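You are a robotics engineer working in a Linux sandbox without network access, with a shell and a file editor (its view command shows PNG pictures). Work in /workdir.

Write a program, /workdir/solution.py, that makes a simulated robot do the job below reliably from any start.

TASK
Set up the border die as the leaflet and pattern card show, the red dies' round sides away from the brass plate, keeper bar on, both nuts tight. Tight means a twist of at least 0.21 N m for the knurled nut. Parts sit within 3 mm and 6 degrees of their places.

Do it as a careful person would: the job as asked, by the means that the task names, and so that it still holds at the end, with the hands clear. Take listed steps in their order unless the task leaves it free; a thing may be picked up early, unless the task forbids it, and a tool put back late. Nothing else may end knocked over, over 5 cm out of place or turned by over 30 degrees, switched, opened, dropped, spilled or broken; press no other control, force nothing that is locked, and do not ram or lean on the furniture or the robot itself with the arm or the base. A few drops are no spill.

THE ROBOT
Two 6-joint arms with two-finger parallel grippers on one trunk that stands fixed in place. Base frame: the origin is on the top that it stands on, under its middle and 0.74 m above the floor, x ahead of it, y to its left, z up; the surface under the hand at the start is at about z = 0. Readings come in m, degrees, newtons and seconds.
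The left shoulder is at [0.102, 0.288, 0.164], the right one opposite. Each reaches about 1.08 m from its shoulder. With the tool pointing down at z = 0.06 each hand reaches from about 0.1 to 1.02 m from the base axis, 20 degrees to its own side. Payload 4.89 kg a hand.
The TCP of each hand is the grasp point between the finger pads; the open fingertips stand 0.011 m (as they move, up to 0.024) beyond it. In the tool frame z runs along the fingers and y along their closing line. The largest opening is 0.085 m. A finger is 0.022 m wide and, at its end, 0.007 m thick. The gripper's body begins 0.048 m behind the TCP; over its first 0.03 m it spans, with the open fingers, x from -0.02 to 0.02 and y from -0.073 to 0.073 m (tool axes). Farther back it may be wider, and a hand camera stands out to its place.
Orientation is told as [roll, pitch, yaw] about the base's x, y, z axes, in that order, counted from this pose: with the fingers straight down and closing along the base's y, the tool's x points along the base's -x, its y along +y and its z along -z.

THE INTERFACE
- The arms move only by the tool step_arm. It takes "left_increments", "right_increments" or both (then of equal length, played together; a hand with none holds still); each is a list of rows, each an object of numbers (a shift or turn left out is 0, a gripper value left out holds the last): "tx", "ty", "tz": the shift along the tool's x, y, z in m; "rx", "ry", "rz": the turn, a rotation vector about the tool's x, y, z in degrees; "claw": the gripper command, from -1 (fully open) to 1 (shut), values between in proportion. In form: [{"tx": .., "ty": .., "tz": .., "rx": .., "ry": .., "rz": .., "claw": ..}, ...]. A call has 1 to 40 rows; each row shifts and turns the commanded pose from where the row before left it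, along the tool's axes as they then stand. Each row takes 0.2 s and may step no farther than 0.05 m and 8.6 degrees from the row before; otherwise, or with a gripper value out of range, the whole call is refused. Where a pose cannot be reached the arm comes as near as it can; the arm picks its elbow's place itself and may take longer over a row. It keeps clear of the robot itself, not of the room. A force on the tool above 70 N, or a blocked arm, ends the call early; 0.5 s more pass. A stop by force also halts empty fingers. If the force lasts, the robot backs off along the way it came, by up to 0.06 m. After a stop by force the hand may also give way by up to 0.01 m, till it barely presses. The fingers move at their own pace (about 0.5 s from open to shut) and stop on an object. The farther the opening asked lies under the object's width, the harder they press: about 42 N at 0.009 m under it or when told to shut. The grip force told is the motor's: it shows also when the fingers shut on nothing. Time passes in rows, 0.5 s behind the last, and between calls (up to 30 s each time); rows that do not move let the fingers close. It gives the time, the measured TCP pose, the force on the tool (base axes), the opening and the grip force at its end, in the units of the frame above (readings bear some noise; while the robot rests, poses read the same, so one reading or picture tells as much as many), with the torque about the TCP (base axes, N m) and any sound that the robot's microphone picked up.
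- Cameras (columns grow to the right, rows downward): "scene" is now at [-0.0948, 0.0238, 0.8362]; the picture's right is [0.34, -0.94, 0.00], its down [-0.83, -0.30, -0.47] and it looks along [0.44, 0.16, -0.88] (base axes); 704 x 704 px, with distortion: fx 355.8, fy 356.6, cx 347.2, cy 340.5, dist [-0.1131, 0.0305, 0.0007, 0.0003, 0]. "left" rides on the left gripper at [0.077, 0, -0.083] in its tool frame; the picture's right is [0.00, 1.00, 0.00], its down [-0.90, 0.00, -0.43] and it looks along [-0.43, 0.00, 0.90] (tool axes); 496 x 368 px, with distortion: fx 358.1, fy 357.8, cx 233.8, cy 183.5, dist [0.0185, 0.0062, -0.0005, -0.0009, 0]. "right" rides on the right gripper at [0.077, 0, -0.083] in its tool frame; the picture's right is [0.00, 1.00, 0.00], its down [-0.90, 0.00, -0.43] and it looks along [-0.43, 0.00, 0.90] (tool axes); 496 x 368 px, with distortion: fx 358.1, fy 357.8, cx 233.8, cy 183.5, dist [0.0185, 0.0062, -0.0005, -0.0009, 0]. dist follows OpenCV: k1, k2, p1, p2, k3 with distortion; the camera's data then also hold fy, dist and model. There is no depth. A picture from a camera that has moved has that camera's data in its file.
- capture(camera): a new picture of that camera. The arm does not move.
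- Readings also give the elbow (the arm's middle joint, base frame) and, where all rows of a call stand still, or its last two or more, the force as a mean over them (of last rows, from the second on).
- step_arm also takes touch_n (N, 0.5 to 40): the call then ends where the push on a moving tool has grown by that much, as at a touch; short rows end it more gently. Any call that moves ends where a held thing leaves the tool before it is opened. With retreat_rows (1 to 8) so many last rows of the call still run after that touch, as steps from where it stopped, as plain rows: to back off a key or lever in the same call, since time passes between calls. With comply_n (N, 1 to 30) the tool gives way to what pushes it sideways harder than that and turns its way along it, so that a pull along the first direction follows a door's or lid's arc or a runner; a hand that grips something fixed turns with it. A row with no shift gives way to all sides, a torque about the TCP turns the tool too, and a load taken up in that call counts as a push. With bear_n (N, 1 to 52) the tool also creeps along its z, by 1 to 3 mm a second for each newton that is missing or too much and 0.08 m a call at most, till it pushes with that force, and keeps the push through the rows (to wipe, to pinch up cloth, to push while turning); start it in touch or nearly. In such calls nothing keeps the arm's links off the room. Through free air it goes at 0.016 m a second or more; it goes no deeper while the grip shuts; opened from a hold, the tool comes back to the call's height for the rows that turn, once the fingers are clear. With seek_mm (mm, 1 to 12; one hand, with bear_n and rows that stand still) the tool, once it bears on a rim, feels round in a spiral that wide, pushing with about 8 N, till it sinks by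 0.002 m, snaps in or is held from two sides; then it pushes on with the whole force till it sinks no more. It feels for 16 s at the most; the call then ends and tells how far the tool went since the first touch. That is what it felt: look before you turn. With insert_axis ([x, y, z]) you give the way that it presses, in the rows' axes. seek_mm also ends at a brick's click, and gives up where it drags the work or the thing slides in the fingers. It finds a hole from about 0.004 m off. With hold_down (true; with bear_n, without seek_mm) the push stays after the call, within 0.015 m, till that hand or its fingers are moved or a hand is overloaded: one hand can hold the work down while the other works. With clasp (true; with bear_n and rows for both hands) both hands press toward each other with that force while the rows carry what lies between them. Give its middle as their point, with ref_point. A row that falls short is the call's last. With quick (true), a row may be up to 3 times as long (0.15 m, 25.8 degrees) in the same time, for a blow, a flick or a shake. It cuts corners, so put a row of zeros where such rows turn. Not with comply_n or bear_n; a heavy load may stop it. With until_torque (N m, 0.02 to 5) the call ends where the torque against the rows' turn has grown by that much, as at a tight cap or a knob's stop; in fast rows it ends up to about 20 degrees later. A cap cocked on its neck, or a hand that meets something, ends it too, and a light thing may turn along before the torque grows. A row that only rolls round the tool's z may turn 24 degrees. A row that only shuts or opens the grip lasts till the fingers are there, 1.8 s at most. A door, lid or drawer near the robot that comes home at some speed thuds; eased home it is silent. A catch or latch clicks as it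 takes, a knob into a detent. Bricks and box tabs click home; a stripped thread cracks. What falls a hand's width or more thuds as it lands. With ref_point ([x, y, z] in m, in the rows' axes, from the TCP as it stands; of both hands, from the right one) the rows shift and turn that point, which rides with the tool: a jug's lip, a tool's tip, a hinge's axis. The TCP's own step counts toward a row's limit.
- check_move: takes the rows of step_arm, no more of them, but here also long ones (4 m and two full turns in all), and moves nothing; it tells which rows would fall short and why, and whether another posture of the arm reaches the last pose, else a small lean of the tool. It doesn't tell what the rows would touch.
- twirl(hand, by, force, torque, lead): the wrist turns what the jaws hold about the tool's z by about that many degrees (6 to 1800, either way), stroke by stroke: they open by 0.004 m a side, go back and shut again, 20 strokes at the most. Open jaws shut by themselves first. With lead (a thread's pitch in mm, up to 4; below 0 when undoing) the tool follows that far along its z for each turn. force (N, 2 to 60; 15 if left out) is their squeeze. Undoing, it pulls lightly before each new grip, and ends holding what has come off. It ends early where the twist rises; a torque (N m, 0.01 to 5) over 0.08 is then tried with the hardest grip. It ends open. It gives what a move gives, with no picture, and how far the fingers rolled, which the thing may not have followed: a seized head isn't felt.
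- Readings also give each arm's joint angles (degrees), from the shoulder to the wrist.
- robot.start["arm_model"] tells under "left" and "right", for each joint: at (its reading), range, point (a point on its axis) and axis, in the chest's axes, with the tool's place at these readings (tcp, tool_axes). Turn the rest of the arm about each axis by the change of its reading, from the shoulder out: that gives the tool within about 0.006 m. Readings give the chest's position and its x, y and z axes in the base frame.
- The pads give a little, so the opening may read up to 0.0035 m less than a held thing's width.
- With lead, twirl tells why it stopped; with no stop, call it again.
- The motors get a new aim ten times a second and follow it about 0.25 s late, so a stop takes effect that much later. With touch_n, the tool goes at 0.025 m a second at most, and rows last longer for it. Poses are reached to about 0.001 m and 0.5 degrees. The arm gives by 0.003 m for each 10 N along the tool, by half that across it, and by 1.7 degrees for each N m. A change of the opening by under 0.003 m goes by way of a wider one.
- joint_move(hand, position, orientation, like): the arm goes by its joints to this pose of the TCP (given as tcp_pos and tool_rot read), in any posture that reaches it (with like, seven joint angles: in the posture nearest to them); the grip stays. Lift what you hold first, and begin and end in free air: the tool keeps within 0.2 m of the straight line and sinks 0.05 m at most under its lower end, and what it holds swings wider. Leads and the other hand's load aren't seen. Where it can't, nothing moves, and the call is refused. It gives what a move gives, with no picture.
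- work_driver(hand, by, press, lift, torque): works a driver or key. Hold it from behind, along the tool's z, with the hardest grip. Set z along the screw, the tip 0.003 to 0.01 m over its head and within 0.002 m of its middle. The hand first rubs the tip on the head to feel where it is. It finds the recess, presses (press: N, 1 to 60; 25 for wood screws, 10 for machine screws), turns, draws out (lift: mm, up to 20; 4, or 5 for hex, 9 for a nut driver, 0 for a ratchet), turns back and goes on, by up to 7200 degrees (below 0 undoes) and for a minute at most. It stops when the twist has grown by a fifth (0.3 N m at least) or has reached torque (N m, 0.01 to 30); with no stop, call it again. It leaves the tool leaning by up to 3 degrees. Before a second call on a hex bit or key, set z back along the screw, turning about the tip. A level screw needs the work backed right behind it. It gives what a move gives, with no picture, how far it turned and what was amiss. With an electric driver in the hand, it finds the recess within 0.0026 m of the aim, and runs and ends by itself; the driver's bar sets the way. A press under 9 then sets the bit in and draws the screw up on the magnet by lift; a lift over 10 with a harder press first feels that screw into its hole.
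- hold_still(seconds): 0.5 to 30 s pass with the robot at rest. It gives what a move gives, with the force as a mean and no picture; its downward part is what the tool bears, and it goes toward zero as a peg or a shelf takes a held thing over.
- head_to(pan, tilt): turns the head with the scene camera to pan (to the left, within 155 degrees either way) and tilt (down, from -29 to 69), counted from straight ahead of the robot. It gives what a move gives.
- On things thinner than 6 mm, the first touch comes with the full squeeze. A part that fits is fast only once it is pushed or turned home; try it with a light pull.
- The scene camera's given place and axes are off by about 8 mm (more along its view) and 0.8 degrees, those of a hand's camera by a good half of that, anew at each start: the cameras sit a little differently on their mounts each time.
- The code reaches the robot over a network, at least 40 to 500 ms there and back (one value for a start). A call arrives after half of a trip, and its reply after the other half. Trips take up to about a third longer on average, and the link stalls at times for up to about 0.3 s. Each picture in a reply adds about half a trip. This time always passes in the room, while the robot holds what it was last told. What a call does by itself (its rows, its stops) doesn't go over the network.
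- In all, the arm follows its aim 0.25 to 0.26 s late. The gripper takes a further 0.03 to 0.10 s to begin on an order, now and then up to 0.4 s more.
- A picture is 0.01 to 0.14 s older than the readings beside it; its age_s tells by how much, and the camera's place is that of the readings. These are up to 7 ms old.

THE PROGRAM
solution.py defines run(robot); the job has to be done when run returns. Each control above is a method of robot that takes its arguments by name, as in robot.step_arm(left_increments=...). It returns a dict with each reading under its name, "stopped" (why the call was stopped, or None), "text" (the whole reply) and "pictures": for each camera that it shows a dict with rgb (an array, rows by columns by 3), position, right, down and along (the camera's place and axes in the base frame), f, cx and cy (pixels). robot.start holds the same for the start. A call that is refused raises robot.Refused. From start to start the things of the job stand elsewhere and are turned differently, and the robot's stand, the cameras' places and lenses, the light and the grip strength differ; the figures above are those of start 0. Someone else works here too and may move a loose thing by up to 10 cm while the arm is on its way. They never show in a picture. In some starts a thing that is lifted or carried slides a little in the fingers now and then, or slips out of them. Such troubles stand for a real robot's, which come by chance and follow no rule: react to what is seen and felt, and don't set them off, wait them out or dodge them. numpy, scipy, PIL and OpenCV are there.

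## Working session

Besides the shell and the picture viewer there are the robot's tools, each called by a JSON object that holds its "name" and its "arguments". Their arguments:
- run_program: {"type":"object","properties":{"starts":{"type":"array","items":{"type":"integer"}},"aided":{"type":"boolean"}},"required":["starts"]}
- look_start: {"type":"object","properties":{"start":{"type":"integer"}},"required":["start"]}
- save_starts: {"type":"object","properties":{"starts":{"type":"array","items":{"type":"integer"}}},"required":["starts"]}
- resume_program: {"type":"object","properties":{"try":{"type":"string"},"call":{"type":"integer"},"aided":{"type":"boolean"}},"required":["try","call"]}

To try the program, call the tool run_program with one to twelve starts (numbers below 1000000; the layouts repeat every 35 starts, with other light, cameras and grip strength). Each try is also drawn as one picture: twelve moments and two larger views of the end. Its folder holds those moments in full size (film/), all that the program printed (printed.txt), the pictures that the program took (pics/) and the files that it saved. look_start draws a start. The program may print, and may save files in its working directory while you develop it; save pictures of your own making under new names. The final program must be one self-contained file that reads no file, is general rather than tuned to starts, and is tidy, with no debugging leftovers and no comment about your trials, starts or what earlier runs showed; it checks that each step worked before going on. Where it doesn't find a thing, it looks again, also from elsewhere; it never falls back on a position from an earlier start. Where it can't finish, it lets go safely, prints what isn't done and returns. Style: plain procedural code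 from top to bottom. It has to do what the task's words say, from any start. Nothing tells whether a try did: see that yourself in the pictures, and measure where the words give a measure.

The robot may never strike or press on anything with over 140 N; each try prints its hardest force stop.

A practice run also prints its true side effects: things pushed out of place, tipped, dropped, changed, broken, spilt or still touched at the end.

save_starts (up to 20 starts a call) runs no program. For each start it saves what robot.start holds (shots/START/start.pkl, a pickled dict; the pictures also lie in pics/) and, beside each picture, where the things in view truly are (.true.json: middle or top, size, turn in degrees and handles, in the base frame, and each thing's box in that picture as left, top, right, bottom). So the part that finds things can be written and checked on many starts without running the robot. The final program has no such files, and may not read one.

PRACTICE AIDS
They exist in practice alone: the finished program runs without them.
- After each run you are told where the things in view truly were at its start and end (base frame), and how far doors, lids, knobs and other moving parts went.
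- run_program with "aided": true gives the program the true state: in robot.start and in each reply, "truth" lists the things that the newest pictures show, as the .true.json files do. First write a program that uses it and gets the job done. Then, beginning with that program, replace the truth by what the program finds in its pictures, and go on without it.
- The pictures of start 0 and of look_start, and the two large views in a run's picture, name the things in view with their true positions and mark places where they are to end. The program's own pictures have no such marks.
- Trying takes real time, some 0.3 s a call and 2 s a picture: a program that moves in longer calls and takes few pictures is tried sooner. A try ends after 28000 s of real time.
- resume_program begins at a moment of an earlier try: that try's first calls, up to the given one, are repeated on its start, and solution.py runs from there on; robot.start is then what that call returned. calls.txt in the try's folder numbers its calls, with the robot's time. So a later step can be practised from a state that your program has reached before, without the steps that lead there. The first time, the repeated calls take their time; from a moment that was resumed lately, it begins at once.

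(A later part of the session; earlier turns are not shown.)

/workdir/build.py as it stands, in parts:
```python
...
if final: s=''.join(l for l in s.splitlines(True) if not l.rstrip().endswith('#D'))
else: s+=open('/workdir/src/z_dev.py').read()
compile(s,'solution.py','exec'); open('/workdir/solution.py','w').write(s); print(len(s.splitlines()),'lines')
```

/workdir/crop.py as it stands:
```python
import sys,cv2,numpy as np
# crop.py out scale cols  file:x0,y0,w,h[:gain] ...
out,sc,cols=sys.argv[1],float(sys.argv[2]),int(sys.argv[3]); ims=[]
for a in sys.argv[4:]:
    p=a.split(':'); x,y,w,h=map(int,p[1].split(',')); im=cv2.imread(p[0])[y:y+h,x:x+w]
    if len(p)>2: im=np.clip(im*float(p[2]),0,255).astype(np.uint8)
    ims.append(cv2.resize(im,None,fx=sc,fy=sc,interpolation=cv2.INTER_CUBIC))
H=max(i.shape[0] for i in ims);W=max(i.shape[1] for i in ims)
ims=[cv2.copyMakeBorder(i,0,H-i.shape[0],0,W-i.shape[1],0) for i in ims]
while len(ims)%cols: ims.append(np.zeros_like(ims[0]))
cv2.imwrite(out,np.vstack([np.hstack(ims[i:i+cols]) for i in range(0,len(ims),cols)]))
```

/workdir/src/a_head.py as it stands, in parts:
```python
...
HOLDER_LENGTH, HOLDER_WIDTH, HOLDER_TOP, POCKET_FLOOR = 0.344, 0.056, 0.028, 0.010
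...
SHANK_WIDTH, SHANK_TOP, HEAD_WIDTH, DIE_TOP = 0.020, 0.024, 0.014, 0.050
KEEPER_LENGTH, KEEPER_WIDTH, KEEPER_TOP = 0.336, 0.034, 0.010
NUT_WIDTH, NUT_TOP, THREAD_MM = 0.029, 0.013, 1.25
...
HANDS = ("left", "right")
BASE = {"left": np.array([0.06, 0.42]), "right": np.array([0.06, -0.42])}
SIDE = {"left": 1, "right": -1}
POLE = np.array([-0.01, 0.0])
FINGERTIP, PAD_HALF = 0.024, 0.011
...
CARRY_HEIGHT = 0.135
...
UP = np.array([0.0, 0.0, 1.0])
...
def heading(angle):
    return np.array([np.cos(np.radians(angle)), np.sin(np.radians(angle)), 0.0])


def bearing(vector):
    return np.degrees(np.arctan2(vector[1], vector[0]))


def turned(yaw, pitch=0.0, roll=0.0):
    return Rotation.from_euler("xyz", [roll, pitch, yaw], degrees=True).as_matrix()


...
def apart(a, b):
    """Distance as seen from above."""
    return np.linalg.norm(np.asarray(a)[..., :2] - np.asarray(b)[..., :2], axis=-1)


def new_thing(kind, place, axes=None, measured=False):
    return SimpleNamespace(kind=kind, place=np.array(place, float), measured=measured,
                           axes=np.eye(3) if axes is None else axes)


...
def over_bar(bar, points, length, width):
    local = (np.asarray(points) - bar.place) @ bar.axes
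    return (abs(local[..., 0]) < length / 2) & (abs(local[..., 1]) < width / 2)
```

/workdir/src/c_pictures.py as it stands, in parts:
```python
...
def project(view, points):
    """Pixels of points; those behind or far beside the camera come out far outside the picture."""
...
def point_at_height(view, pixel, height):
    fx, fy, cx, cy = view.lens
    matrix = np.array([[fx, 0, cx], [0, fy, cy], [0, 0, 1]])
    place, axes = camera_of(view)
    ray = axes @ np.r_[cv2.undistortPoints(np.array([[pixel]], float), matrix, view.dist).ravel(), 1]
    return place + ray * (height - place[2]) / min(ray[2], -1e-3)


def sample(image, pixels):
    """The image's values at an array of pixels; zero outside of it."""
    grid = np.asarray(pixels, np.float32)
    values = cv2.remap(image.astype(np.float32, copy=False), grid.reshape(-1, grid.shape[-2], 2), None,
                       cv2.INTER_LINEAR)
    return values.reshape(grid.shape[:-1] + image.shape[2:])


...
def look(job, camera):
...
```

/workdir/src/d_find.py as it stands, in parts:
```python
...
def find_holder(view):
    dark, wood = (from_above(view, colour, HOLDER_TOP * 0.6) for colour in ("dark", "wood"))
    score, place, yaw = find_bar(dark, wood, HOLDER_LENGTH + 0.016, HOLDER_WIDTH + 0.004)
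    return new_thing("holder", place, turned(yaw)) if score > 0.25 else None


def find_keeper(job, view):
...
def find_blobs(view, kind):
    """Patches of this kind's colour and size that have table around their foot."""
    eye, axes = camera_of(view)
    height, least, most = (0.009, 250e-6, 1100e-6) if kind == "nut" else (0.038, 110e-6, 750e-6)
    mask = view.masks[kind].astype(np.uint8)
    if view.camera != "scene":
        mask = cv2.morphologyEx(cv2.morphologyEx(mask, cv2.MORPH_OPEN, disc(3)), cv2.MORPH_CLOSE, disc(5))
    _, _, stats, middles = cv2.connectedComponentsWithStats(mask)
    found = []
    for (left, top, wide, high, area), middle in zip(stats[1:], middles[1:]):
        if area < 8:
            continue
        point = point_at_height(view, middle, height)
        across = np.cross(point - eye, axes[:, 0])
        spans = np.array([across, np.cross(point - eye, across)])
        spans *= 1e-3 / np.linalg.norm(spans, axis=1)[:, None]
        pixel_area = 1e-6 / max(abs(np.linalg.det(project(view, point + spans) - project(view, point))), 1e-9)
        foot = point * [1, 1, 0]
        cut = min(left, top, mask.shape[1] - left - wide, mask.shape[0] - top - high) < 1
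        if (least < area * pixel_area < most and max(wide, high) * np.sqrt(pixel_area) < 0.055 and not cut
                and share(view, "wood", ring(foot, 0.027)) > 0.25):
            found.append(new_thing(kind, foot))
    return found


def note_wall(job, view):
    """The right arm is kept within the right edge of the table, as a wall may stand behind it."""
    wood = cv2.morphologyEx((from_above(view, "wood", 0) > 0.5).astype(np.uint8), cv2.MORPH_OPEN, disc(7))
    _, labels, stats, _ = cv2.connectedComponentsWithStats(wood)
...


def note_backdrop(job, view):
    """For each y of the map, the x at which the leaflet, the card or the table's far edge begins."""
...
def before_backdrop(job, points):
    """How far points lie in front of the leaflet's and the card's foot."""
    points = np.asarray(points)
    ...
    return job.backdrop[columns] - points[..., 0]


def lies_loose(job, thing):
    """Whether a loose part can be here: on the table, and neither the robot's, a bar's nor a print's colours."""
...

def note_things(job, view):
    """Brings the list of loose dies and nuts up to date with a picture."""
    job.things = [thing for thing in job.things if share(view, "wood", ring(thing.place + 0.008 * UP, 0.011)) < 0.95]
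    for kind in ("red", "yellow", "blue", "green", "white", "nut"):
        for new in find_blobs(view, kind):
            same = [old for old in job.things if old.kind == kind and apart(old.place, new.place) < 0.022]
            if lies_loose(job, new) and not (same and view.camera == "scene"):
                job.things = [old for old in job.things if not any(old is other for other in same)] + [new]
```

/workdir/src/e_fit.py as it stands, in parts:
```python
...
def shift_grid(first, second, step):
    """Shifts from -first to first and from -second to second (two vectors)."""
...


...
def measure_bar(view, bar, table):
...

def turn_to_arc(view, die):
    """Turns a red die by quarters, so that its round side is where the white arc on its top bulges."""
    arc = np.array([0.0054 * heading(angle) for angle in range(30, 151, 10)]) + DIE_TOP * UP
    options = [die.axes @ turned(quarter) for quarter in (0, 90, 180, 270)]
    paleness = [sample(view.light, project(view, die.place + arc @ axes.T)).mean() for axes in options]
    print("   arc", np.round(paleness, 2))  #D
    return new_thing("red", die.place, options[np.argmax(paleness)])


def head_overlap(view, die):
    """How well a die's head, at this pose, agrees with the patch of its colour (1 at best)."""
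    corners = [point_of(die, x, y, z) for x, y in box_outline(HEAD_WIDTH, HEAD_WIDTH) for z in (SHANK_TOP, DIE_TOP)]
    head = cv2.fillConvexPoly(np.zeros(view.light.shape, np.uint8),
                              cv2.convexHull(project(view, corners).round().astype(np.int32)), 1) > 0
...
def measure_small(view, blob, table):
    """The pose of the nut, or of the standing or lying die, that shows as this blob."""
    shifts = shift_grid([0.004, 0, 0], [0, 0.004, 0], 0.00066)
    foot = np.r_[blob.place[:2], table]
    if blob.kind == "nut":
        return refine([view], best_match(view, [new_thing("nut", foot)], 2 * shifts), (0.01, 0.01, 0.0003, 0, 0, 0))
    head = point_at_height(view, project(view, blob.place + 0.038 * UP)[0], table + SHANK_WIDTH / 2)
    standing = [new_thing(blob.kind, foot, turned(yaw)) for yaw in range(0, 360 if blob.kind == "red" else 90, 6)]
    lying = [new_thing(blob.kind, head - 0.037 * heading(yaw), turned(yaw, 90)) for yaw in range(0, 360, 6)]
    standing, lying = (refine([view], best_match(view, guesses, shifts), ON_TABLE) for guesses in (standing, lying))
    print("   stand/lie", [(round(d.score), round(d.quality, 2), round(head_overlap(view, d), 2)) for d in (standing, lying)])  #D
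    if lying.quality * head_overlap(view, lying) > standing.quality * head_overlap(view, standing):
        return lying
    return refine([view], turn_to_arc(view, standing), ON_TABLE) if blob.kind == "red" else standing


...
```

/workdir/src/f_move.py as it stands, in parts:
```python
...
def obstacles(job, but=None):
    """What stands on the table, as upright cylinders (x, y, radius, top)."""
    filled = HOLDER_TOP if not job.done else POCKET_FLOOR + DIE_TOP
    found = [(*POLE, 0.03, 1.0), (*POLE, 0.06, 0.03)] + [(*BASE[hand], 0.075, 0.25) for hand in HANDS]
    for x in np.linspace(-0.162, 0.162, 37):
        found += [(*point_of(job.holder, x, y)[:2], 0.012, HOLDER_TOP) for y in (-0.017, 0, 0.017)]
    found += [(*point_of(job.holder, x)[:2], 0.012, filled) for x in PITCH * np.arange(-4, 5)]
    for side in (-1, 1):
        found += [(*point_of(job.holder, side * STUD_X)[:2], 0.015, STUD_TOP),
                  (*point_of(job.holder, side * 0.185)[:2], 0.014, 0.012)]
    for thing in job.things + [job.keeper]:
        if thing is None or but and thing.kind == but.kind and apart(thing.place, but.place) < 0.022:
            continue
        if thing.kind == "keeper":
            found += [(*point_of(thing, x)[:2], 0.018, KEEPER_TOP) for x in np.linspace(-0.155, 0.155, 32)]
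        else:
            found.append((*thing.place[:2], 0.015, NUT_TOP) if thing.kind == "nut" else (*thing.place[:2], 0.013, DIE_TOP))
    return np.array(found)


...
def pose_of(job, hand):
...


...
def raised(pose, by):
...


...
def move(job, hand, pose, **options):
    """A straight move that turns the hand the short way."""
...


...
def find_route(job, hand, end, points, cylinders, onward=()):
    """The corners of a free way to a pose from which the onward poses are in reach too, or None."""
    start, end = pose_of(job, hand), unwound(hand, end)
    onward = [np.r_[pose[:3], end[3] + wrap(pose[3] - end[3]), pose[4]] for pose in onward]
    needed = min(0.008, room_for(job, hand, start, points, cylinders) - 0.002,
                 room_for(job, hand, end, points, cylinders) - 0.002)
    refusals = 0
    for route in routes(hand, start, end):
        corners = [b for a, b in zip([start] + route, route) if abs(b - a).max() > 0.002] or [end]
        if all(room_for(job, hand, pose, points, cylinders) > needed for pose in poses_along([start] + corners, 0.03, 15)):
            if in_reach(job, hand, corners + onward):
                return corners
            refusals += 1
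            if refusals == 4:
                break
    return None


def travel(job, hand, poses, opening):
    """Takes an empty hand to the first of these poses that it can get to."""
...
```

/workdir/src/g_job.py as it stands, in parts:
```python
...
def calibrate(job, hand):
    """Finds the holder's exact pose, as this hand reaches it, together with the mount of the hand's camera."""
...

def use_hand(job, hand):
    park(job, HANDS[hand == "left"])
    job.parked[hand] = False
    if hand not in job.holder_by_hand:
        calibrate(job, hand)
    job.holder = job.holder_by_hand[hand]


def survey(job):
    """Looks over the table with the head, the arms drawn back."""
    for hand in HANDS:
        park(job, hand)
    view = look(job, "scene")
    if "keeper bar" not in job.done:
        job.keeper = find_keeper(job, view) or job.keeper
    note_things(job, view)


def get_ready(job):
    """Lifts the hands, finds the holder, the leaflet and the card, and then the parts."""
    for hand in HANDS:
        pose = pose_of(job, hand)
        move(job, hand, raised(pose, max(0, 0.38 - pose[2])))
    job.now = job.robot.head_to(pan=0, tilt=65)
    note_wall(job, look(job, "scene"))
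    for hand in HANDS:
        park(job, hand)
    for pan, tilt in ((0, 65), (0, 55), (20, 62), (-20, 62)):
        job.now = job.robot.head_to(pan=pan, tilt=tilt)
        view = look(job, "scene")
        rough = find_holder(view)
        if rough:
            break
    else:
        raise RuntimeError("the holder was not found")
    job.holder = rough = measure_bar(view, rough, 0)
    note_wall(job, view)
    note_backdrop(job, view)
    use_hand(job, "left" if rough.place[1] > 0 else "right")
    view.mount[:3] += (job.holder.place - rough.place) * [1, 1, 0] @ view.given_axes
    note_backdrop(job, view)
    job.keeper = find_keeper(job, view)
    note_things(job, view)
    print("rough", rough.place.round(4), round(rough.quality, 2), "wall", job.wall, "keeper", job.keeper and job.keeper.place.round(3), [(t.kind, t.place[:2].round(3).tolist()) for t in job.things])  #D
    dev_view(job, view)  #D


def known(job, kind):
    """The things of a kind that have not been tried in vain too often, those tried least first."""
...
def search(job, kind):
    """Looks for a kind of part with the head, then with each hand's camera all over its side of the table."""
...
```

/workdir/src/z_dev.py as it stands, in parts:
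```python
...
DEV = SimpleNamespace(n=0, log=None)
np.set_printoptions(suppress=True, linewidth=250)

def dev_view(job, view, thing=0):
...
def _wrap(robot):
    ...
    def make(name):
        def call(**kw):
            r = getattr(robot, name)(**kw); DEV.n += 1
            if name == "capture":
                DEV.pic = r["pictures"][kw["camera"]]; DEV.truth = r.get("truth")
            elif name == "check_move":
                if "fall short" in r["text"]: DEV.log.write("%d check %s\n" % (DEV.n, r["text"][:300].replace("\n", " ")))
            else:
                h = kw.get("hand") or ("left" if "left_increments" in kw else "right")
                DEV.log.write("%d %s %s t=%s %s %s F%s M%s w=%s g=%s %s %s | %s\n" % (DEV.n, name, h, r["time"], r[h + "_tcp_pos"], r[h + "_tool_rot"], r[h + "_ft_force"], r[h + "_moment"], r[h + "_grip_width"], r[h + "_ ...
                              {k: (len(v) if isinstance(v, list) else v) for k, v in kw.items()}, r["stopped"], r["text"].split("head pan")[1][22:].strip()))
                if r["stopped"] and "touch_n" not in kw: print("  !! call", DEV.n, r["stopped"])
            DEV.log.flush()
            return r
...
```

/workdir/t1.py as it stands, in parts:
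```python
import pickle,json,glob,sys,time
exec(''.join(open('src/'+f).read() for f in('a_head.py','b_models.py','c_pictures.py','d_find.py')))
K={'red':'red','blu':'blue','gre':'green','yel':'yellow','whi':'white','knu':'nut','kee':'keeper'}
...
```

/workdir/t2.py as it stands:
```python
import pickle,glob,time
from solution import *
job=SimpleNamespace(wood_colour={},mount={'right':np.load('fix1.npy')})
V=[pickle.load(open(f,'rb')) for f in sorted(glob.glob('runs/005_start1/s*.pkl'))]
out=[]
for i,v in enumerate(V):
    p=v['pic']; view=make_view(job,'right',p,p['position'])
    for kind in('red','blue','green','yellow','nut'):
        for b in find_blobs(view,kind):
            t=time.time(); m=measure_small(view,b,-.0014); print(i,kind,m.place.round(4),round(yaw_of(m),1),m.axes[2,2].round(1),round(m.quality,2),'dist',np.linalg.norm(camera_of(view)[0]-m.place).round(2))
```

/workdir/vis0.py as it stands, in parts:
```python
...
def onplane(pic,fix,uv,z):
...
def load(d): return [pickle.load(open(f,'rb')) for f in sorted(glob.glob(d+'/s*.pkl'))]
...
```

```bash
cd /workdir/runs/009_start1 && ls; cut -c1-230 log.txt | awk 'NR<60'; grep -c check log.txt; tail -5 log.txt | cut -c1-250
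```

```text
calls.txt
d022.jpg
d025.jpg
film
film.png
log.txt
pics
printed.txt
solution.py
v013.pkl
v016.pkl
v019.pkl
v022.pkl
v025.pkl
1 step_arm left t=1.0 [0.6065, 0.1843, 0.3785] [0.0, -0.1, 0.0] F[0.4, 0.5, -0.4] M[0.01, 0.02, -0.02] w=0.0852 g=0.0 {'left_increments': 2} None | 
2 step_arm right t=1.9 [0.5543, -0.2515, 0.381] [0.0, -0.1, 0.0] F[-0.2, 0.2, -0.3] M[0.01, 0.0, 0.0] w=0.0851 g=0.0 {'right_increments': 2} None | 
3 head_to right t=3.1 [0.5543, -0.2516, 0.3803] [0.0, 0.0, 0.0] F[-0.6, 0.2, 0.1] M[0.0, -0.01, -0.02] w=0.0851 g=0.1 {'pan': 0, 'tilt': 65} None | 
6 step_arm left t=7.1 [0.2425, 0.6049, 0.4204] [0.0, -0.1, 44.8] F[0.3, 0.2, -0.7] M[-0.03, -0.02, -0.02] w=0.0504 g=0.2 {'left_increments': 16} None | 
8 step_arm right t=10.5 [0.2445, -0.6057, 0.4188] [0.1, 0.1, -44.8] F[-0.4, 0.8, -0.8] M[-0.01, -0.04, -0.01] w=0.0501 g=0.0 {'right_increments': 14} None | 
9 head_to right t=11.6 [0.2445, -0.6057, 0.4189] [0.1, 0.1, -44.8] F[0.1, -0.1, -0.3] M[0.01, 0.0, 0.0] w=0.0501 g=0.0 {'pan': 0, 'tilt': 65} None | 
12 step_arm right t=18.9 [0.2651, 0.0003, 0.2338] [-0.3, -0.1, -0.2] F[-0.2, -0.3, 0.2] M[-0.03, -0.03, 0.01] w=0.0853 g=0.1 {'right_increments': 31} None | 
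15 step_arm right t=22.4 [0.3248, 0.0188, 0.1435] [0.3, -0.4, 90.0] F[0.1, -0.2, 0.4] M[-0.02, -0.01, 0.01] w=0.0853 g=0.2 {'right_increments': 14} None | 
18 step_arm right t=28.1 [0.3277, -0.0236, 0.1438] [0.0, -0.2, -89.6] F[-0.3, -0.1, -0.3] M[-0.06, -0.02, 0.01] w=0.0853 g=0.1 {'right_increments': 25} None | 
21 step_arm right t=30.4 [0.3466, -0.0267, 0.1801] [0.2, 25.1, -50.3] F[0.7, -1.0, 0.2] M[-0.01, -0.03, -0.01] w=0.0853 g=0.0 {'right_increments': 8} None | 
24 step_arm right t=35.0 [0.0674, 0.0674, 0.1355] [0.0, 0.0, 0.3] F[1.3, -0.5, 0.1] M[0.02, -0.04, -0.01] w=0.0853 g=0.0 {'right_increments': 10} None | 
26 check left hand would fall short: row 1, 2, 3 (row 1: the arm would meet the other arm; short by 0.321 m and 58.0 degrees; no clear posture reaches the last pose from here; it does with the tool turned by [-15.0, 0.0, 0.0] degr
27 check left hand would fall short: row 1, 2, 3, 4 (row 1: the arm would meet the other arm; short by 0.247 m and 50.0 degrees; no clear posture reaches the last pose from here; it does with the tool turned by [-15.0, 0.0, 0.0] d
28 check left hand would fall short: row 1, 2, 3 (row 1: the arm would meet the other arm; short by 0.321 m and 58.0 degrees; no clear posture reaches the last pose from here; it does with the tool turned by [-15.0, 0.0, 0.0] degr
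29 check left hand would fall short: row 1, 2, 3, 4 (row 1: the arm would meet the other arm; short by 0.247 m and 50.0 degrees; no clear posture reaches the last pose from here; it does with the tool turned by [-15.0, 0.0, 0.0] d
30 check left hand would fall short: row 1, 2, 3, 4, 5 (row 1: the arm would meet the other arm; short by 0.328 m and 59.0 degrees; no clear posture reaches the last pose from here; it does with the tool turned by [-13.0, 27.0, 0.
31 check left hand would fall short: row 1, 2, 3, 4, 5 (row 1: the arm would meet the other arm; short by 0.247 m and 50.0 degrees; no clear posture reaches the last pose from here; it does with the tool turned by [-13.0, 27.0, 0.
32 check left hand would fall short: row 1, 2, 3, 4, 5 (row 1: the arm would meet the other arm; short by 0.328 m and 59.0 degrees; no clear posture reaches the last pose from here; it does with the tool turned by [-13.0, 27.0, 0.
33 check left hand would fall short: row 1, 2, 3, 4, 5 (row 1: the arm would meet the other arm; short by 0.247 m and 50.0 degrees; no clear posture reaches the last pose from here; it does with the tool turned by [-13.0, 27.0, 0.
34 check left hand would fall short: row 1, 2, 3 (row 1: the arm would meet the other arm; short by 0.311 m and 57.0 degrees; another posture of the arm reaches the last pose)
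35 check left hand would fall short: row 1, 2, 3, 4 (row 1: the arm would meet the other arm; short by 0.247 m and 50.0 degrees; another posture of the arm reaches the last pose)
36 check left hand would fall short: row 1, 2, 3 (row 1: the arm would meet the other arm; short by 0.311 m and 57.0 degrees; another posture of the arm reaches the last pose)
37 check left hand would fall short: row 1, 2, 3, 4 (row 1: the arm would meet the other arm; short by 0.247 m and 50.0 degrees; another posture of the arm reaches the last pose)
38 check left hand would fall short: row 1, 2 (row 1: the arm would meet the other arm; short by 0.294 m and 22.0 degrees; another posture of the arm reaches the last pose)
39 check left hand would fall short: row 1, 2, 3, 4 (row 1: the arm would meet the other arm; short by 0.246 m and 50.0 degrees; another posture of the arm reaches the last pose)
40 check left hand would fall short: row 1, 2 (row 1: the arm would meet the other arm; short by 0.294 m and 22.0 degrees; another posture of the arm reaches the last pose)
41 check left hand would fall short: row 1, 2, 3, 4 (row 1: the arm would meet the other arm; short by 0.246 m and 50.0 degrees; another posture of the arm reaches the last pose)
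42 check left hand would fall short: row 1, 2 (row 1: the arm would meet the other arm; short by 0.295 m and 12.0 degrees; another posture of the arm reaches the last pose)
43 check left hand would fall short: row 1, 2, 3, 4, 5 (row 1: the arm would meet the other arm; short by 0.246 m and 50.0 degrees; another posture of the arm reaches the last pose)
44 check left hand would fall short: row 1, 2 (row 1: the arm would meet the other arm; short by 0.295 m and 12.0 degrees; another posture of the arm reaches the last pose)
45 check left hand would fall short: row 1, 2, 3, 4, 5 (row 1: the arm would meet the other arm; short by 0.246 m and 50.0 degrees; another posture of the arm reaches the last pose)
46 check left hand would fall short: row 1, 2 (row 1: the arm would meet the other arm; short by 0.293 m and 33.0 degrees; another posture of the arm reaches the last pose)
47 check left hand would fall short: row 1, 2, 3 (row 1: the arm would meet the other arm; short by 0.308 m and 55.0 degrees; another posture of the arm reaches the last pose)
48 check left hand would fall short: row 1, 2, 3, 4 (row 1: the arm would meet the other arm; short by 0.246 m and 50.0 degrees; another posture of the arm reaches the last pose)
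49 check left hand would fall short: row 1, 2 (row 1: the arm would meet the other arm; short by 0.293 m and 33.0 degrees; another posture of the arm reaches the last pose)
50 check left hand would fall short: row 1, 2 (row 1: the arm would meet the other arm; short by 0.303 m and 21.0 degrees; another posture of the arm reaches the last pose)
51 check left hand would fall short: row 1, 2, 3, 4, 5 (row 1: the arm would meet the other arm; short by 0.265 m and 51.0 degrees; another posture of the arm reaches the last pose)
52 check left hand would fall short: row 1, 2, 3 (row 1: the arm would meet the other arm; short by 0.289 m and 21.0 degrees; another posture of the arm reaches the last pose)
53 check left hand would fall short: row 1, 2, 3, 4, 5 (row 1: the arm would meet the other arm; short by 0.313 m and 54.0 degrees; another posture of the arm reaches the last pose)
54 check left hand would fall short: row 1, 2 (row 1: the arm would meet the other arm; short by 0.303 m and 12.0 degrees; another posture of the arm reaches the last pose)
55 check left hand would fall short: row 1, 2, 3, 4, 5 (row 1: the arm would meet the other arm; short by 0.265 m and 51.0 degrees; another posture of the arm reaches the last pose)
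56 check left hand would fall short: row 1, 2, 3 (row 1: the arm would meet the other arm; short by 0.288 m and 12.0 degrees; another posture of the arm reaches the last pose)
57 check left hand would fall short: row 1, 2, 3, 4, 5 (row 1: the arm would meet the other arm; short by 0.313 m and 54.0 degrees; another posture of the arm reaches the last pose)
58 check left hand would fall short: row 1, 2 (row 1: the arm would meet the other arm; short by 0.324 m and 63.0 degrees; another posture of the arm reaches the last pose)
59 check left hand would fall short: row 1, 2, 3, 4 (row 1: the arm would meet the other arm; short by 0.265 m and 51.0 degrees; another posture of the arm reaches the last pose)
60 check left hand would fall short: row 1, 2, 3 (row 1: the arm would meet the other arm; short by 0.31 m and 63.0 degrees; another posture of the arm reaches the last pose)
61 check left hand would fall short: row 1, 2, 3, 4, 5 (row 1: the arm would meet the other arm; short by 0.328 m and 56.0 degrees; another posture of the arm reaches the last pose)
62 check left hand would fall short: row 1, 2 (row 1: the arm would meet the other arm; short by 0.324 m and 54.0 degrees; another posture of the arm reaches the last pose)
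63 check left hand would fall short: row 1, 2, 3, 4 (row 1: the arm would meet the other arm; short by 0.265 m and 51.0 degrees; another posture of the arm reaches the last pose)
64 check left hand would fall short: row 1, 2, 3 (row 1: the arm would meet the other arm; short by 0.31 m and 53.0 degrees; another posture of the arm reaches the last pose)
65 check left hand would fall short: row 1, 2, 3, 4, 5 (row 1: the arm would meet the other arm; short by 0.329 m and 56.0 degrees; another posture of the arm reaches the last pose)
66 check left hand would fall short: row 1, 2 (row 1: the arm would meet the other arm; short by 0.315 m and 45.0 degrees; another posture of the arm reaches the last pose)
67 check left hand would fall short: row 1, 2, 3, 4 (row 1: the arm would meet the other arm; short by 0.258 m and 51.0 degrees; another posture of the arm reaches the last pose)
68 check left hand would fall short: row 1, 2, 3 (row 1: the arm would meet the other arm; short by 0.309 m and 45.0 degrees; another posture of the arm reaches the last pose)
69 check left hand would fall short: row 1, 2, 3, 4, 5 (row 1: the arm would meet the other arm; short by 0.249 m and 50.0 degrees; another posture of the arm reaches the last pose)
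70 check left hand would fall short: row 1, 2 (row 1: the arm would meet the other arm; short by 0.29 m and 12.0 degrees; another posture of the arm reaches the last pose)
71 check left hand would fall short: row 1, 2, 3, 4, 5 (row 1: the arm would meet the other arm; short by 0.258 m and 51.0 degrees; another posture of the arm reaches the last pose)
72 check left hand would fall short: row 1, 2, 3 (row 1: the arm would meet the other arm; short by 0.283 m and 12.0 degrees; another posture of the arm reaches the last pose)
73 check left hand would fall short: row 1, 2, 3, 4, 5, 6 (row 1: the arm would meet the other arm; short by 0.249 m and 50.0 degrees; another posture of the arm reaches the last pose)
128
150 check left hand would fall short: row 1, 2 (row 1: the arm would meet the other arm; short by 0.303 m and 22.0 degrees; another posture of the arm reaches the last pose)
151 check left hand would fall short: row 1, 2, 3, 4 (row 1: the arm would meet the other arm; short by 0.257 m and 51.0 degrees; another posture of the arm reaches the last pose)
152 check left hand would fall short: row 1, 2, 3 (row 1: the arm would meet the other arm; short by 0.297 m and 22.0 degrees; another posture of the arm reaches the last pose)
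153 check left hand would fall short: row 1, 2, 3, 4, 5 (row 1: the arm would meet the other arm; short by 0.249 m and 50.0 degrees; another posture of the arm reaches the last pose)
155 step_arm left t=44.2 [0.244, 0.6034, 0.4204] [0.0, -0.1, 44.8] F[-0.1, 0.5, 0.0] M[0.04, 0.0, 0.01] w=0.0504 g=0.1 {'left_increments': 3} None | 
```

View /workdir/runs/009_start1/film.png

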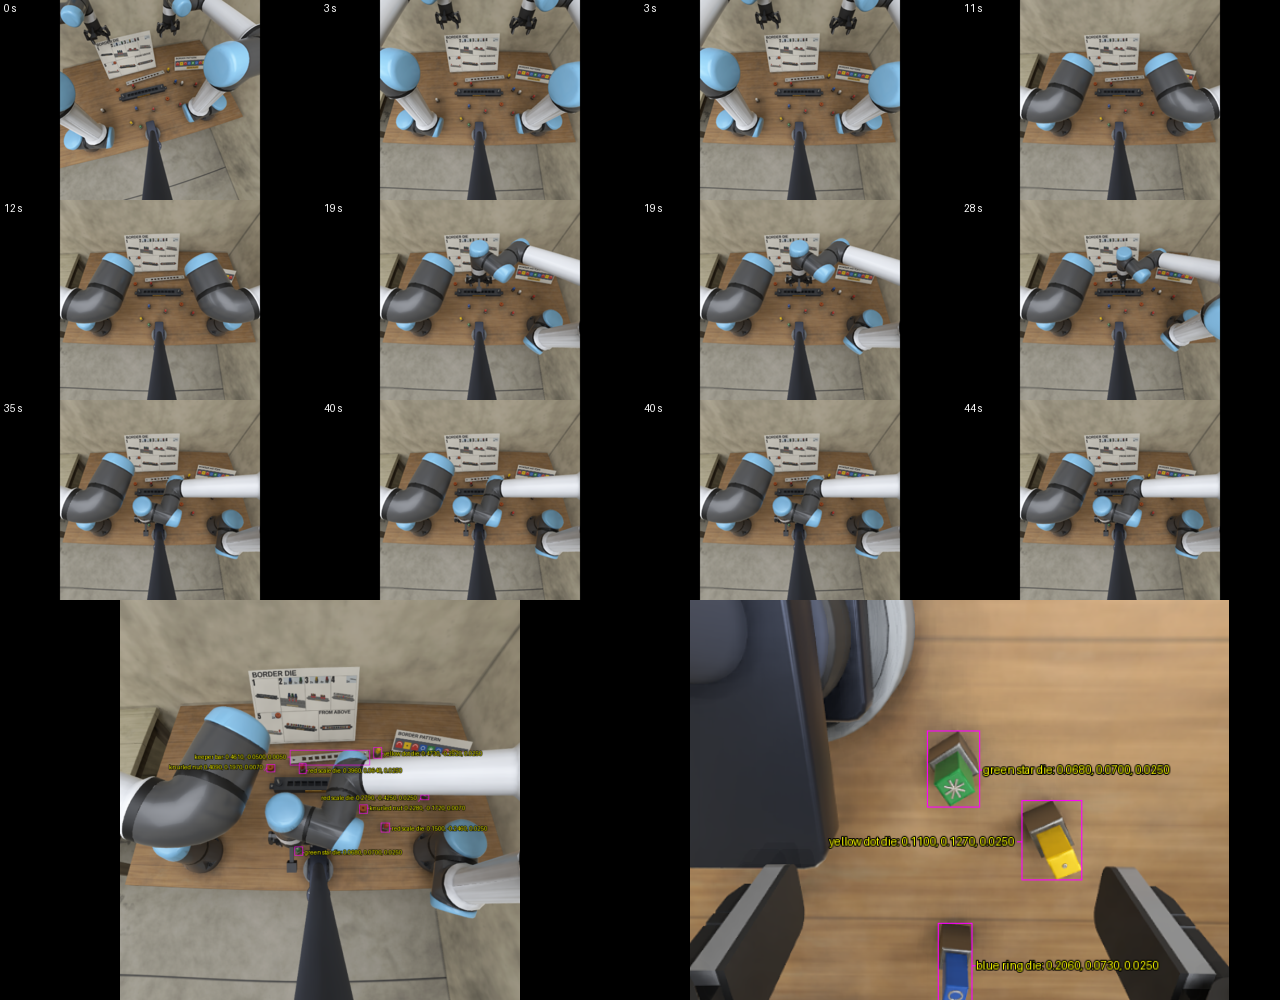

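```bash
cd /workdir && ls runs/009_start1/pics; python crop.py v/a.png 4 3 runs/009_start1/pics/010_scene.png:280,380,140,160 runs/005_start1/pics/023_right.png:250,220,180,148 runs/009_start1/pics/025_right.png:0,100,180,160
```

```text
000_left.json
000_left.png
000_right.json
000_right.png
000_scene.json
000_scene.png
004_scene.json
004_scene.png
011_scene.json
011_scene.png
015_right.json
015_right.png
018_right.json
018_right.png
022_right.json
022_right.png
025_right.json
025_right.png
029_right.json
029_right.png[ WARN:0@0.008] global loadsave.cpp:275 findDecoder imread_('runs/009_start1/pics/010_scene.png'): can't open/read file: check file path/integrity
Traceback (most recent call last):
  File "/workdir/crop.py", line 5, in <module>
    p=a.split(':'); x,y,w,h=map(int,p[1].split(',')); im=cv2.imread(p[0])[y:y+h,x:x+w]
                                                         ~~~~~~~~~~~~~~~~^^^^^^^^^^^^^
TypeError: 'NoneType' object is not subscriptable
```

View /workdir/v/a.png

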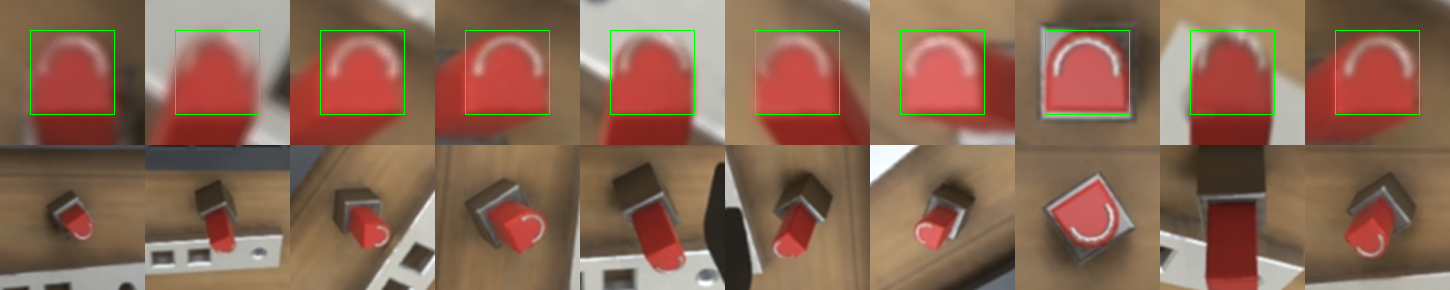

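```bash
cd /workdir && python crop.py v/a.png 3 3 runs/009_start1/pics/011_scene.png:270,360,160,200:1.4 runs/009_start1/pics/029_right.png:0,0,200,260:1.4 runs/009_start1/pics/018_right.png:0,0,200,260:1.4; python - <<'E'
import json,numpy as np
from vis0 import *
for f in('011_scene','029_right'):
    p=json.load(open('runs/009_start1/pics/'+f+'.json')); print(p['position'])
    if 'scene' in f: P=p
    else: Q=p
for z in(0,.05,.08,.1,.12,.15):
    print(z,onplane(Q,np.load('fix1.npy'),[[133,240],[0,245]],z).round(3).tolist(),onplane(P,np.zeros(6),[[336,432],[358,432]],z).round(3).tolist())
E
```

```text
[-0.0947, -0.0, 0.8326]
[-0.009, 0.0672, 0.2178]
0 [[0.143, -0.006, 0.0], [0.148, -0.101, 0.0]] [[0.089, 0.023, 0.0], [0.089, -0.022, 0.0]]
0.05 [[0.109, 0.011, 0.05], [0.113, -0.062, 0.05]] [[0.078, 0.021, 0.05], [0.078, -0.021, 0.05]]
0.08 [[0.088, 0.021, 0.08], [0.091, -0.038, 0.08]] [[0.072, 0.021, 0.08], [0.072, -0.02, 0.08]]
0.1 [[0.074, 0.028, 0.1], [0.077, -0.023, 0.1]] [[0.067, 0.02, 0.1], [0.067, -0.019, 0.1]]
0.12 [[0.061, 0.034, 0.12], [0.063, -0.007, 0.12]] [[0.063, 0.019, 0.12], [0.063, -0.019, 0.12]]
0.15 [[0.04, 0.044, 0.15], [0.042, 0.016, 0.15]] [[0.056, 0.019, 0.15], [0.056, -0.018, 0.15]]
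```

View /workdir/v/a.png

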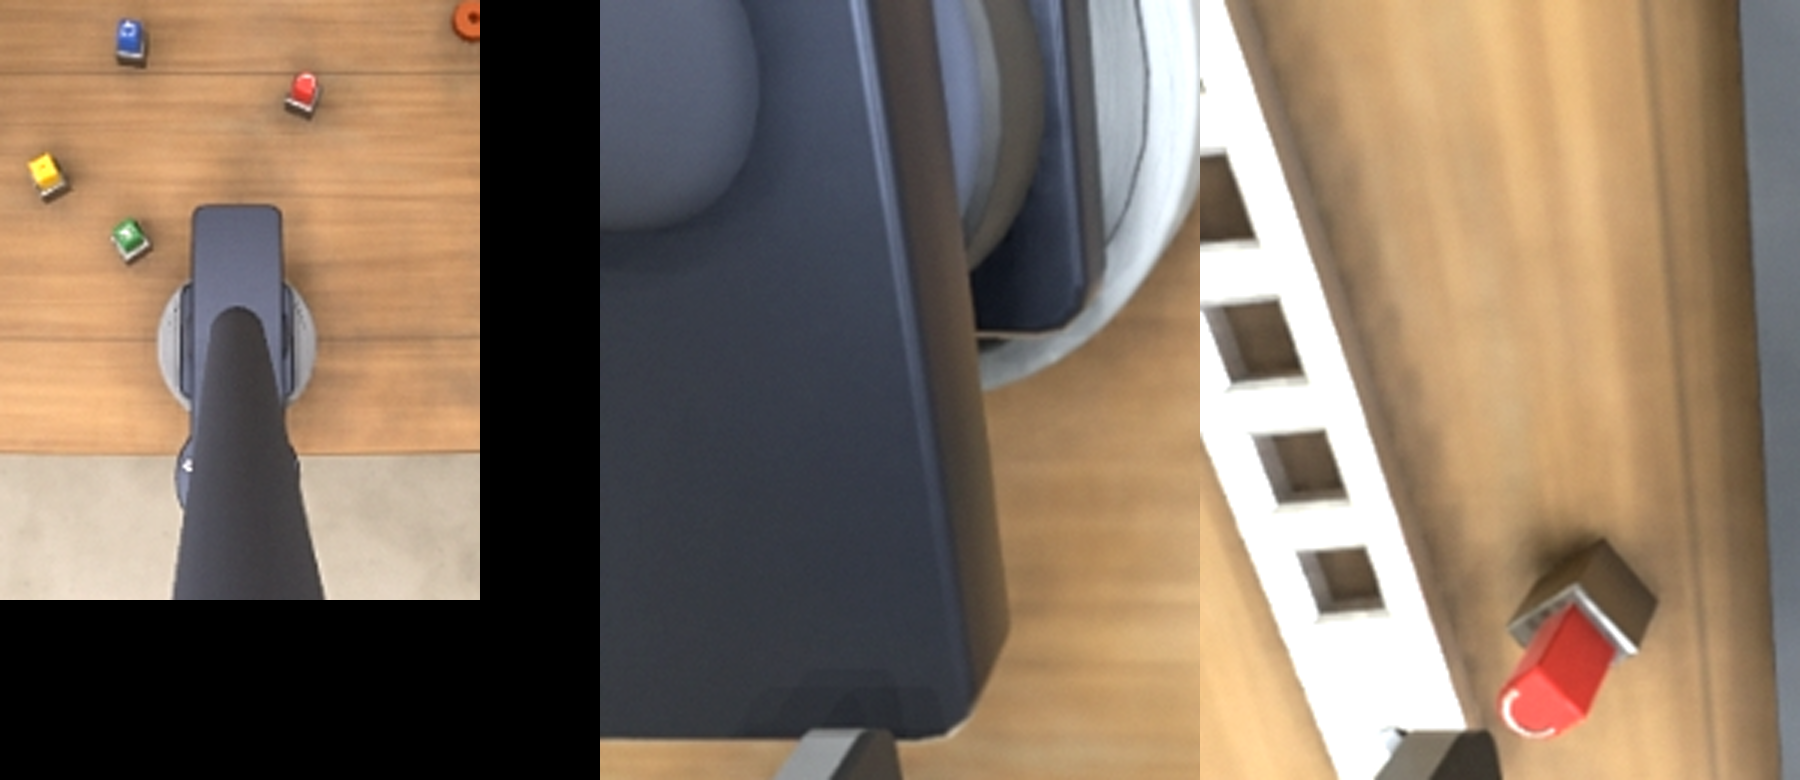

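```bash
cd /workdir/src && cat > ../ed.py <<'E'
def sub(f,*pairs):
    f='/workdir/src/'+f; s=open(f).read()
    for a,b in zip(pairs[::2],pairs[1::2]):
        assert s.count(a)==1,(f,s.count(a),a)
        s=s.replace(a,b)
    open(f,'w').write(s)
def fn(f,name,new):
    import re
    f='/workdir/src/'+f; s=open(f).read()
    m=re.search(r'^def '+name+r'\(.*?(?=^\S(?<![ )\]])|\Z)',s[:],re.S|re.M) if False else None
    a=s.index('def '+name+'('); m=re.search(r'\n\n\n(?=\S)|\n*\Z',s[a:]); b=a+m.start()
    s=s[:a]+new.strip('\n')+s[b:] if new else s[:a]+s[a+m.end():]
    open(f,'w').write(s)
E
cd .. && python - <<'E'
from ed import *
sub('a_head.py','POLE = np.array([-0.01, 0.0])','POLE = np.array([0.0, 0.0])\nPOLE_PARTS = [(0, 0, 0.024, 1.0), (0, 0, 0.056, 0.04), (0.04, 0, 0.028, 0.115)]')
sub('f_move.py','[(*POLE, 0.03, 1.0), (*POLE, 0.06, 0.03)] +','POLE_PARTS +','for route in routes(hand, start, end)','for route in routes(job, hand, start, end)')
fn('f_move.py','routes','''
def in_the_open(job, pose):
    """The pose, shifted away from the pole, the arms' bases and the leaflet to where the hand can turn."""
    place = pose[:2] - [max(0, 0.14 - before_backdrop(job, pose)) * (pose[2] < 0.3), 0]
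    for middle, distance in ((POLE, 0.2), (BASE["left"], 0.32), (BASE["right"], 0.32)):
        place = middle + (place - middle) * max(1, distance / apart(place, middle))
    return np.r_[place, pose[2:]]


def routes(job, hand, start, end):
    """Ways from one pose to another: straight, by the open, or round the arm's base; low ones first."""
    azimuth = (bearing(start[:2] - BASE[hand]) + bearing(end[:2] - BASE[hand])) / 2
    for height in (CARRY_HEIGHT, 0.22, 0.36):
        up, down = (raised(pose, max(0, height - pose[2])) for pose in (start, end))
        out, back = in_the_open(job, up), in_the_open(job, down)
        yield [up, down, end]
        yield [up, out, back, down, end]
        for hub in (BASE[hand] + 0.36 * heading(azimuth)[:2], [0.3, 0.25 * BASE[hand][1]]):
            yield [up, out, np.r_[hub, (out + back)[2:] / 2], back, down, end]
''')
fn('f_move.py','park','''
def park(job, hand, angles=(45, 30, 15, 0, -15)):
    """Puts an arm high up on its own side, turned outward by the first of the angles that has room."""
    poses = [np.r_[BASE[hand] + 0.4 * heading(SIDE[hand] * (angle - 20))[:2], 0.48, SIDE[hand] * angle, 0]
             for angle in angles]
    job.parked[hand] = travel(job, hand, poses, 0.05)
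''')
fn('g_job.py','use_hand','''
def use_hand(job, hand):
    other = HANDS[hand == "left"]
    if not job.parked[other]:
        park(job, other)
    job.parked[hand] = False
    if hand not in job.holder_by_hand:
        calibrate(job, hand)
    job.holder = job.holder_by_hand[hand]
''')
fn('g_job.py','survey','''
def head_view(job, angle):
    """A picture from the head, with both arms raised and turned outward by about that angle."""
    for hand in sorted(HANDS, key=job.parked.get):
        park(job, hand, (angle, 30, 15, 0, -15))
    job.parked = dict.fromkeys(HANDS, False)
    return look(job, "scene")


def note_parts(job, view):
    note_things(job, view)
    if "keeper bar" not in job.done:
        job.keeper = find_keeper(job, view) or job.keeper
''')
fn('g_job.py','get_ready','''
def get_ready(job):
    """Lifts the hands, finds the holder, the leaflet and the card, and then the parts."""
    for hand in HANDS:
        pose = pose_of(job, hand)
        move(job, hand, raised(pose, max(0, 0.42 - pose[2])))
    job.now = job.robot.head_to(pan=0, tilt=65)
    note_wall(job, look(job, "scene"))
    for angle, pan, tilt in ((-5, 0, 65), (15, 0, 55), (-5, 20, 62), (15, -20, 62)):
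        job.now = job.robot.head_to(pan=pan, tilt=tilt)
        view = head_view(job, angle)
        rough = find_holder(view)
        if rough:
            break
    else:
        raise RuntimeError("the holder was not found")
    job.holder = rough = measure_bar(view, rough, 0)
    note_wall(job, view)
    note_backdrop(job, view)
    use_hand(job, "left" if rough.place[1] > 0 else "right")
    view.mount[:3] += (job.holder.place - rough.place) * [1, 1, 0] @ view.given_axes
    note_backdrop(job, view)
    note_parts(job, view)
    print("rough", rough.place.round(4), round(rough.quality, 2), "wall", job.wall, "keeper", job.keeper and job.keeper.place.round(3), [(t.kind, t.place[:2].round(3).tolist()) for t in job.things])  #D
    dev_view(job, view)  #D
''')
sub('g_job.py','''    survey(job)
    for hand in HANDS:
        spots''','''    for angle in (-5, 45):
        if not known(job, kind):
            note_parts(job, head_view(job, angle))
    for hand in HANDS:
        spots''','''                note_things(job, view)
            if view and kind == "keeper":
                job.keeper = find_keeper(job, view)
''','''                note_parts(job, view)
''','''    for hand in HANDS:
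        park(job, hand)
''','''    for hand in sorted(HANDS, key=job.parked.get):
        park(job, hand)
''')
sub('g_job.py','''    note_things(job, view)
    if "keeper bar" not in job.done:
        job.keeper = find_keeper(job, view) or job.keeper
''','''    if "keeper bar" not in job.done:
        job.keeper = find_keeper(job, view) or job.keeper
    note_things(job, view)
''')
sub('d_find.py','''            if lies_loose(job, new) and not (same and view.camera == "scene"):
''','''            behind = point_at_height(view, project(view, new.place + HEAD_MIDDLE * UP)[0], HOLDER_TOP / 2)
            brass = kind == "yellow" and over_bar(job.holder, behind, 0.11, HOLDER_WIDTH + 0.012)
            if lies_loose(job, new) and not brass and not (same and view.camera == "scene"):
''','else (0.038, 110e-6','else (HEAD_MIDDLE, 110e-6')
sub('a_head.py','KEEPER_LENGTH, KEEPER_WIDTH,','HEAD_MIDDLE = 0.038\nKEEPER_LENGTH, KEEPER_WIDTH,')
sub('e_fit.py','blob.place + 0.038 * UP','blob.place + HEAD_MIDDLE * UP','head - 0.037 * heading','head - HEAD_MIDDLE * heading')
fn('e_fit.py','turn_to_arc','''
def turn_to_arc(view, die):
    """Turns a red die by quarters, so that its round side is where the white arc on its top bulges."""
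    arc = np.array([heading(angle) for angle in range(10, 171, 10)])
    shifts = shift_grid([0.001, 0, 0], [0, 0.001, 0], 0.00033)[:, None] + DIE_TOP * UP
    options, contrasts = [die.axes @ turned(quarter) for quarter in (0, 90, 180, 270)], []
    for axes in options:
        on, within, opposite = (sample(view.light, project(view, die.place + (radius * arc + shifts) @ axes.T))
                                for radius in (0.0055, 0.003, -0.005))
        contrasts.append((np.percentile(on - within, 25, axis=1) + (on - opposite).mean(axis=1)).max())
    print("   arc", np.round(contrasts, 2))  #D
    return new_thing("red", die.place, options[np.argmax(contrasts)])
''')
sub('z_dev.py','np.set_printoptions(suppress=True, linewidth=250)','np.set_printoptions(suppress=True, linewidth=250, legacy="1.25")','r["text"][:300]','r["text"][:130]')
E
python build.py && python t2.py 2>&1 | paste -sd' ' | sed 's/ dist \([0-9.]*\)/ dist \1\n/g' | grep red | sed 's/.*arc//'
```

```text
1277 lines
 [ 0.92  0.07 -0.33  0.14] 0 red [ 0.3974  0.0641 -0.0014] -56.0 1.0 0.59 dist 0.36
 [ 1.18  0.12 -0.43  0.36] 1 red [ 0.3965  0.064  -0.0014] -57.2 1.0 0.65 dist 0.37
 [ 0.27  0.96  0.06 -0.12] 2 red [ 0.1689 -0.0471 -0.0014] -113.8 1.0 0.63 dist 0.35
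 [ 1.1   0.03 -0.33  0.2 ] 2 red [ 0.3967  0.0641 -0.0015] -56.2 1.0 0.6 dist 0.33
 [ 1.21  0.09 -0.27  0.23] 3 red [ 0.3972  0.0641 -0.0014] -55.2 1.0 0.58 dist 0.27
 [ 0.98  0.03 -0.07  0.27] 3 red [ 0.169  -0.0464 -0.0015] -113.5 1.0 0.55 dist 0.33
 [ 1.35  0.21 -0.31  0.28] 4 red [ 0.397   0.0639 -0.0014] -56.3 1.0 0.59 dist 0.27
 [ 0.92  0.14 -0.29  0.12] 5 red [ 0.3968  0.0638 -0.0015] -53.6 1.0 0.63 dist 0.31
 [ 0.82  0.28 -0.13  0.01] 6 red [ 0.3971  0.0644 -0.0014] -58.1 1.0 0.53 dist 0.32
 [ 0.04  0.3   0.5  -0.05] 6 red [ 0.1684 -0.0465 -0.0014] -23.1 1.0 0.49 dist 0.39
 [1.17 0.39 0.09 0.16] 11 red [ 0.3973  0.0641 -0.0014] -57.0 1.0 0.62 dist 0.17
 [ 1.38  0.17 -0.4   0.3 ] 12 red [ 0.3969  0.0641 -0.0015] -56.5 1.0 0.64 dist 0.17
 [ 1.23  0.05 -0.29  0.27] 16 red [ 0.3971  0.0639 -0.0014] -54.9 1.0 0.65 dist 0.25
 [-0.67 -1.14 -0.29  0.22] 23 red [ 0.5221 -0.3625 -0.0014] 145.8 1.0 0.15 dist 0.26
```

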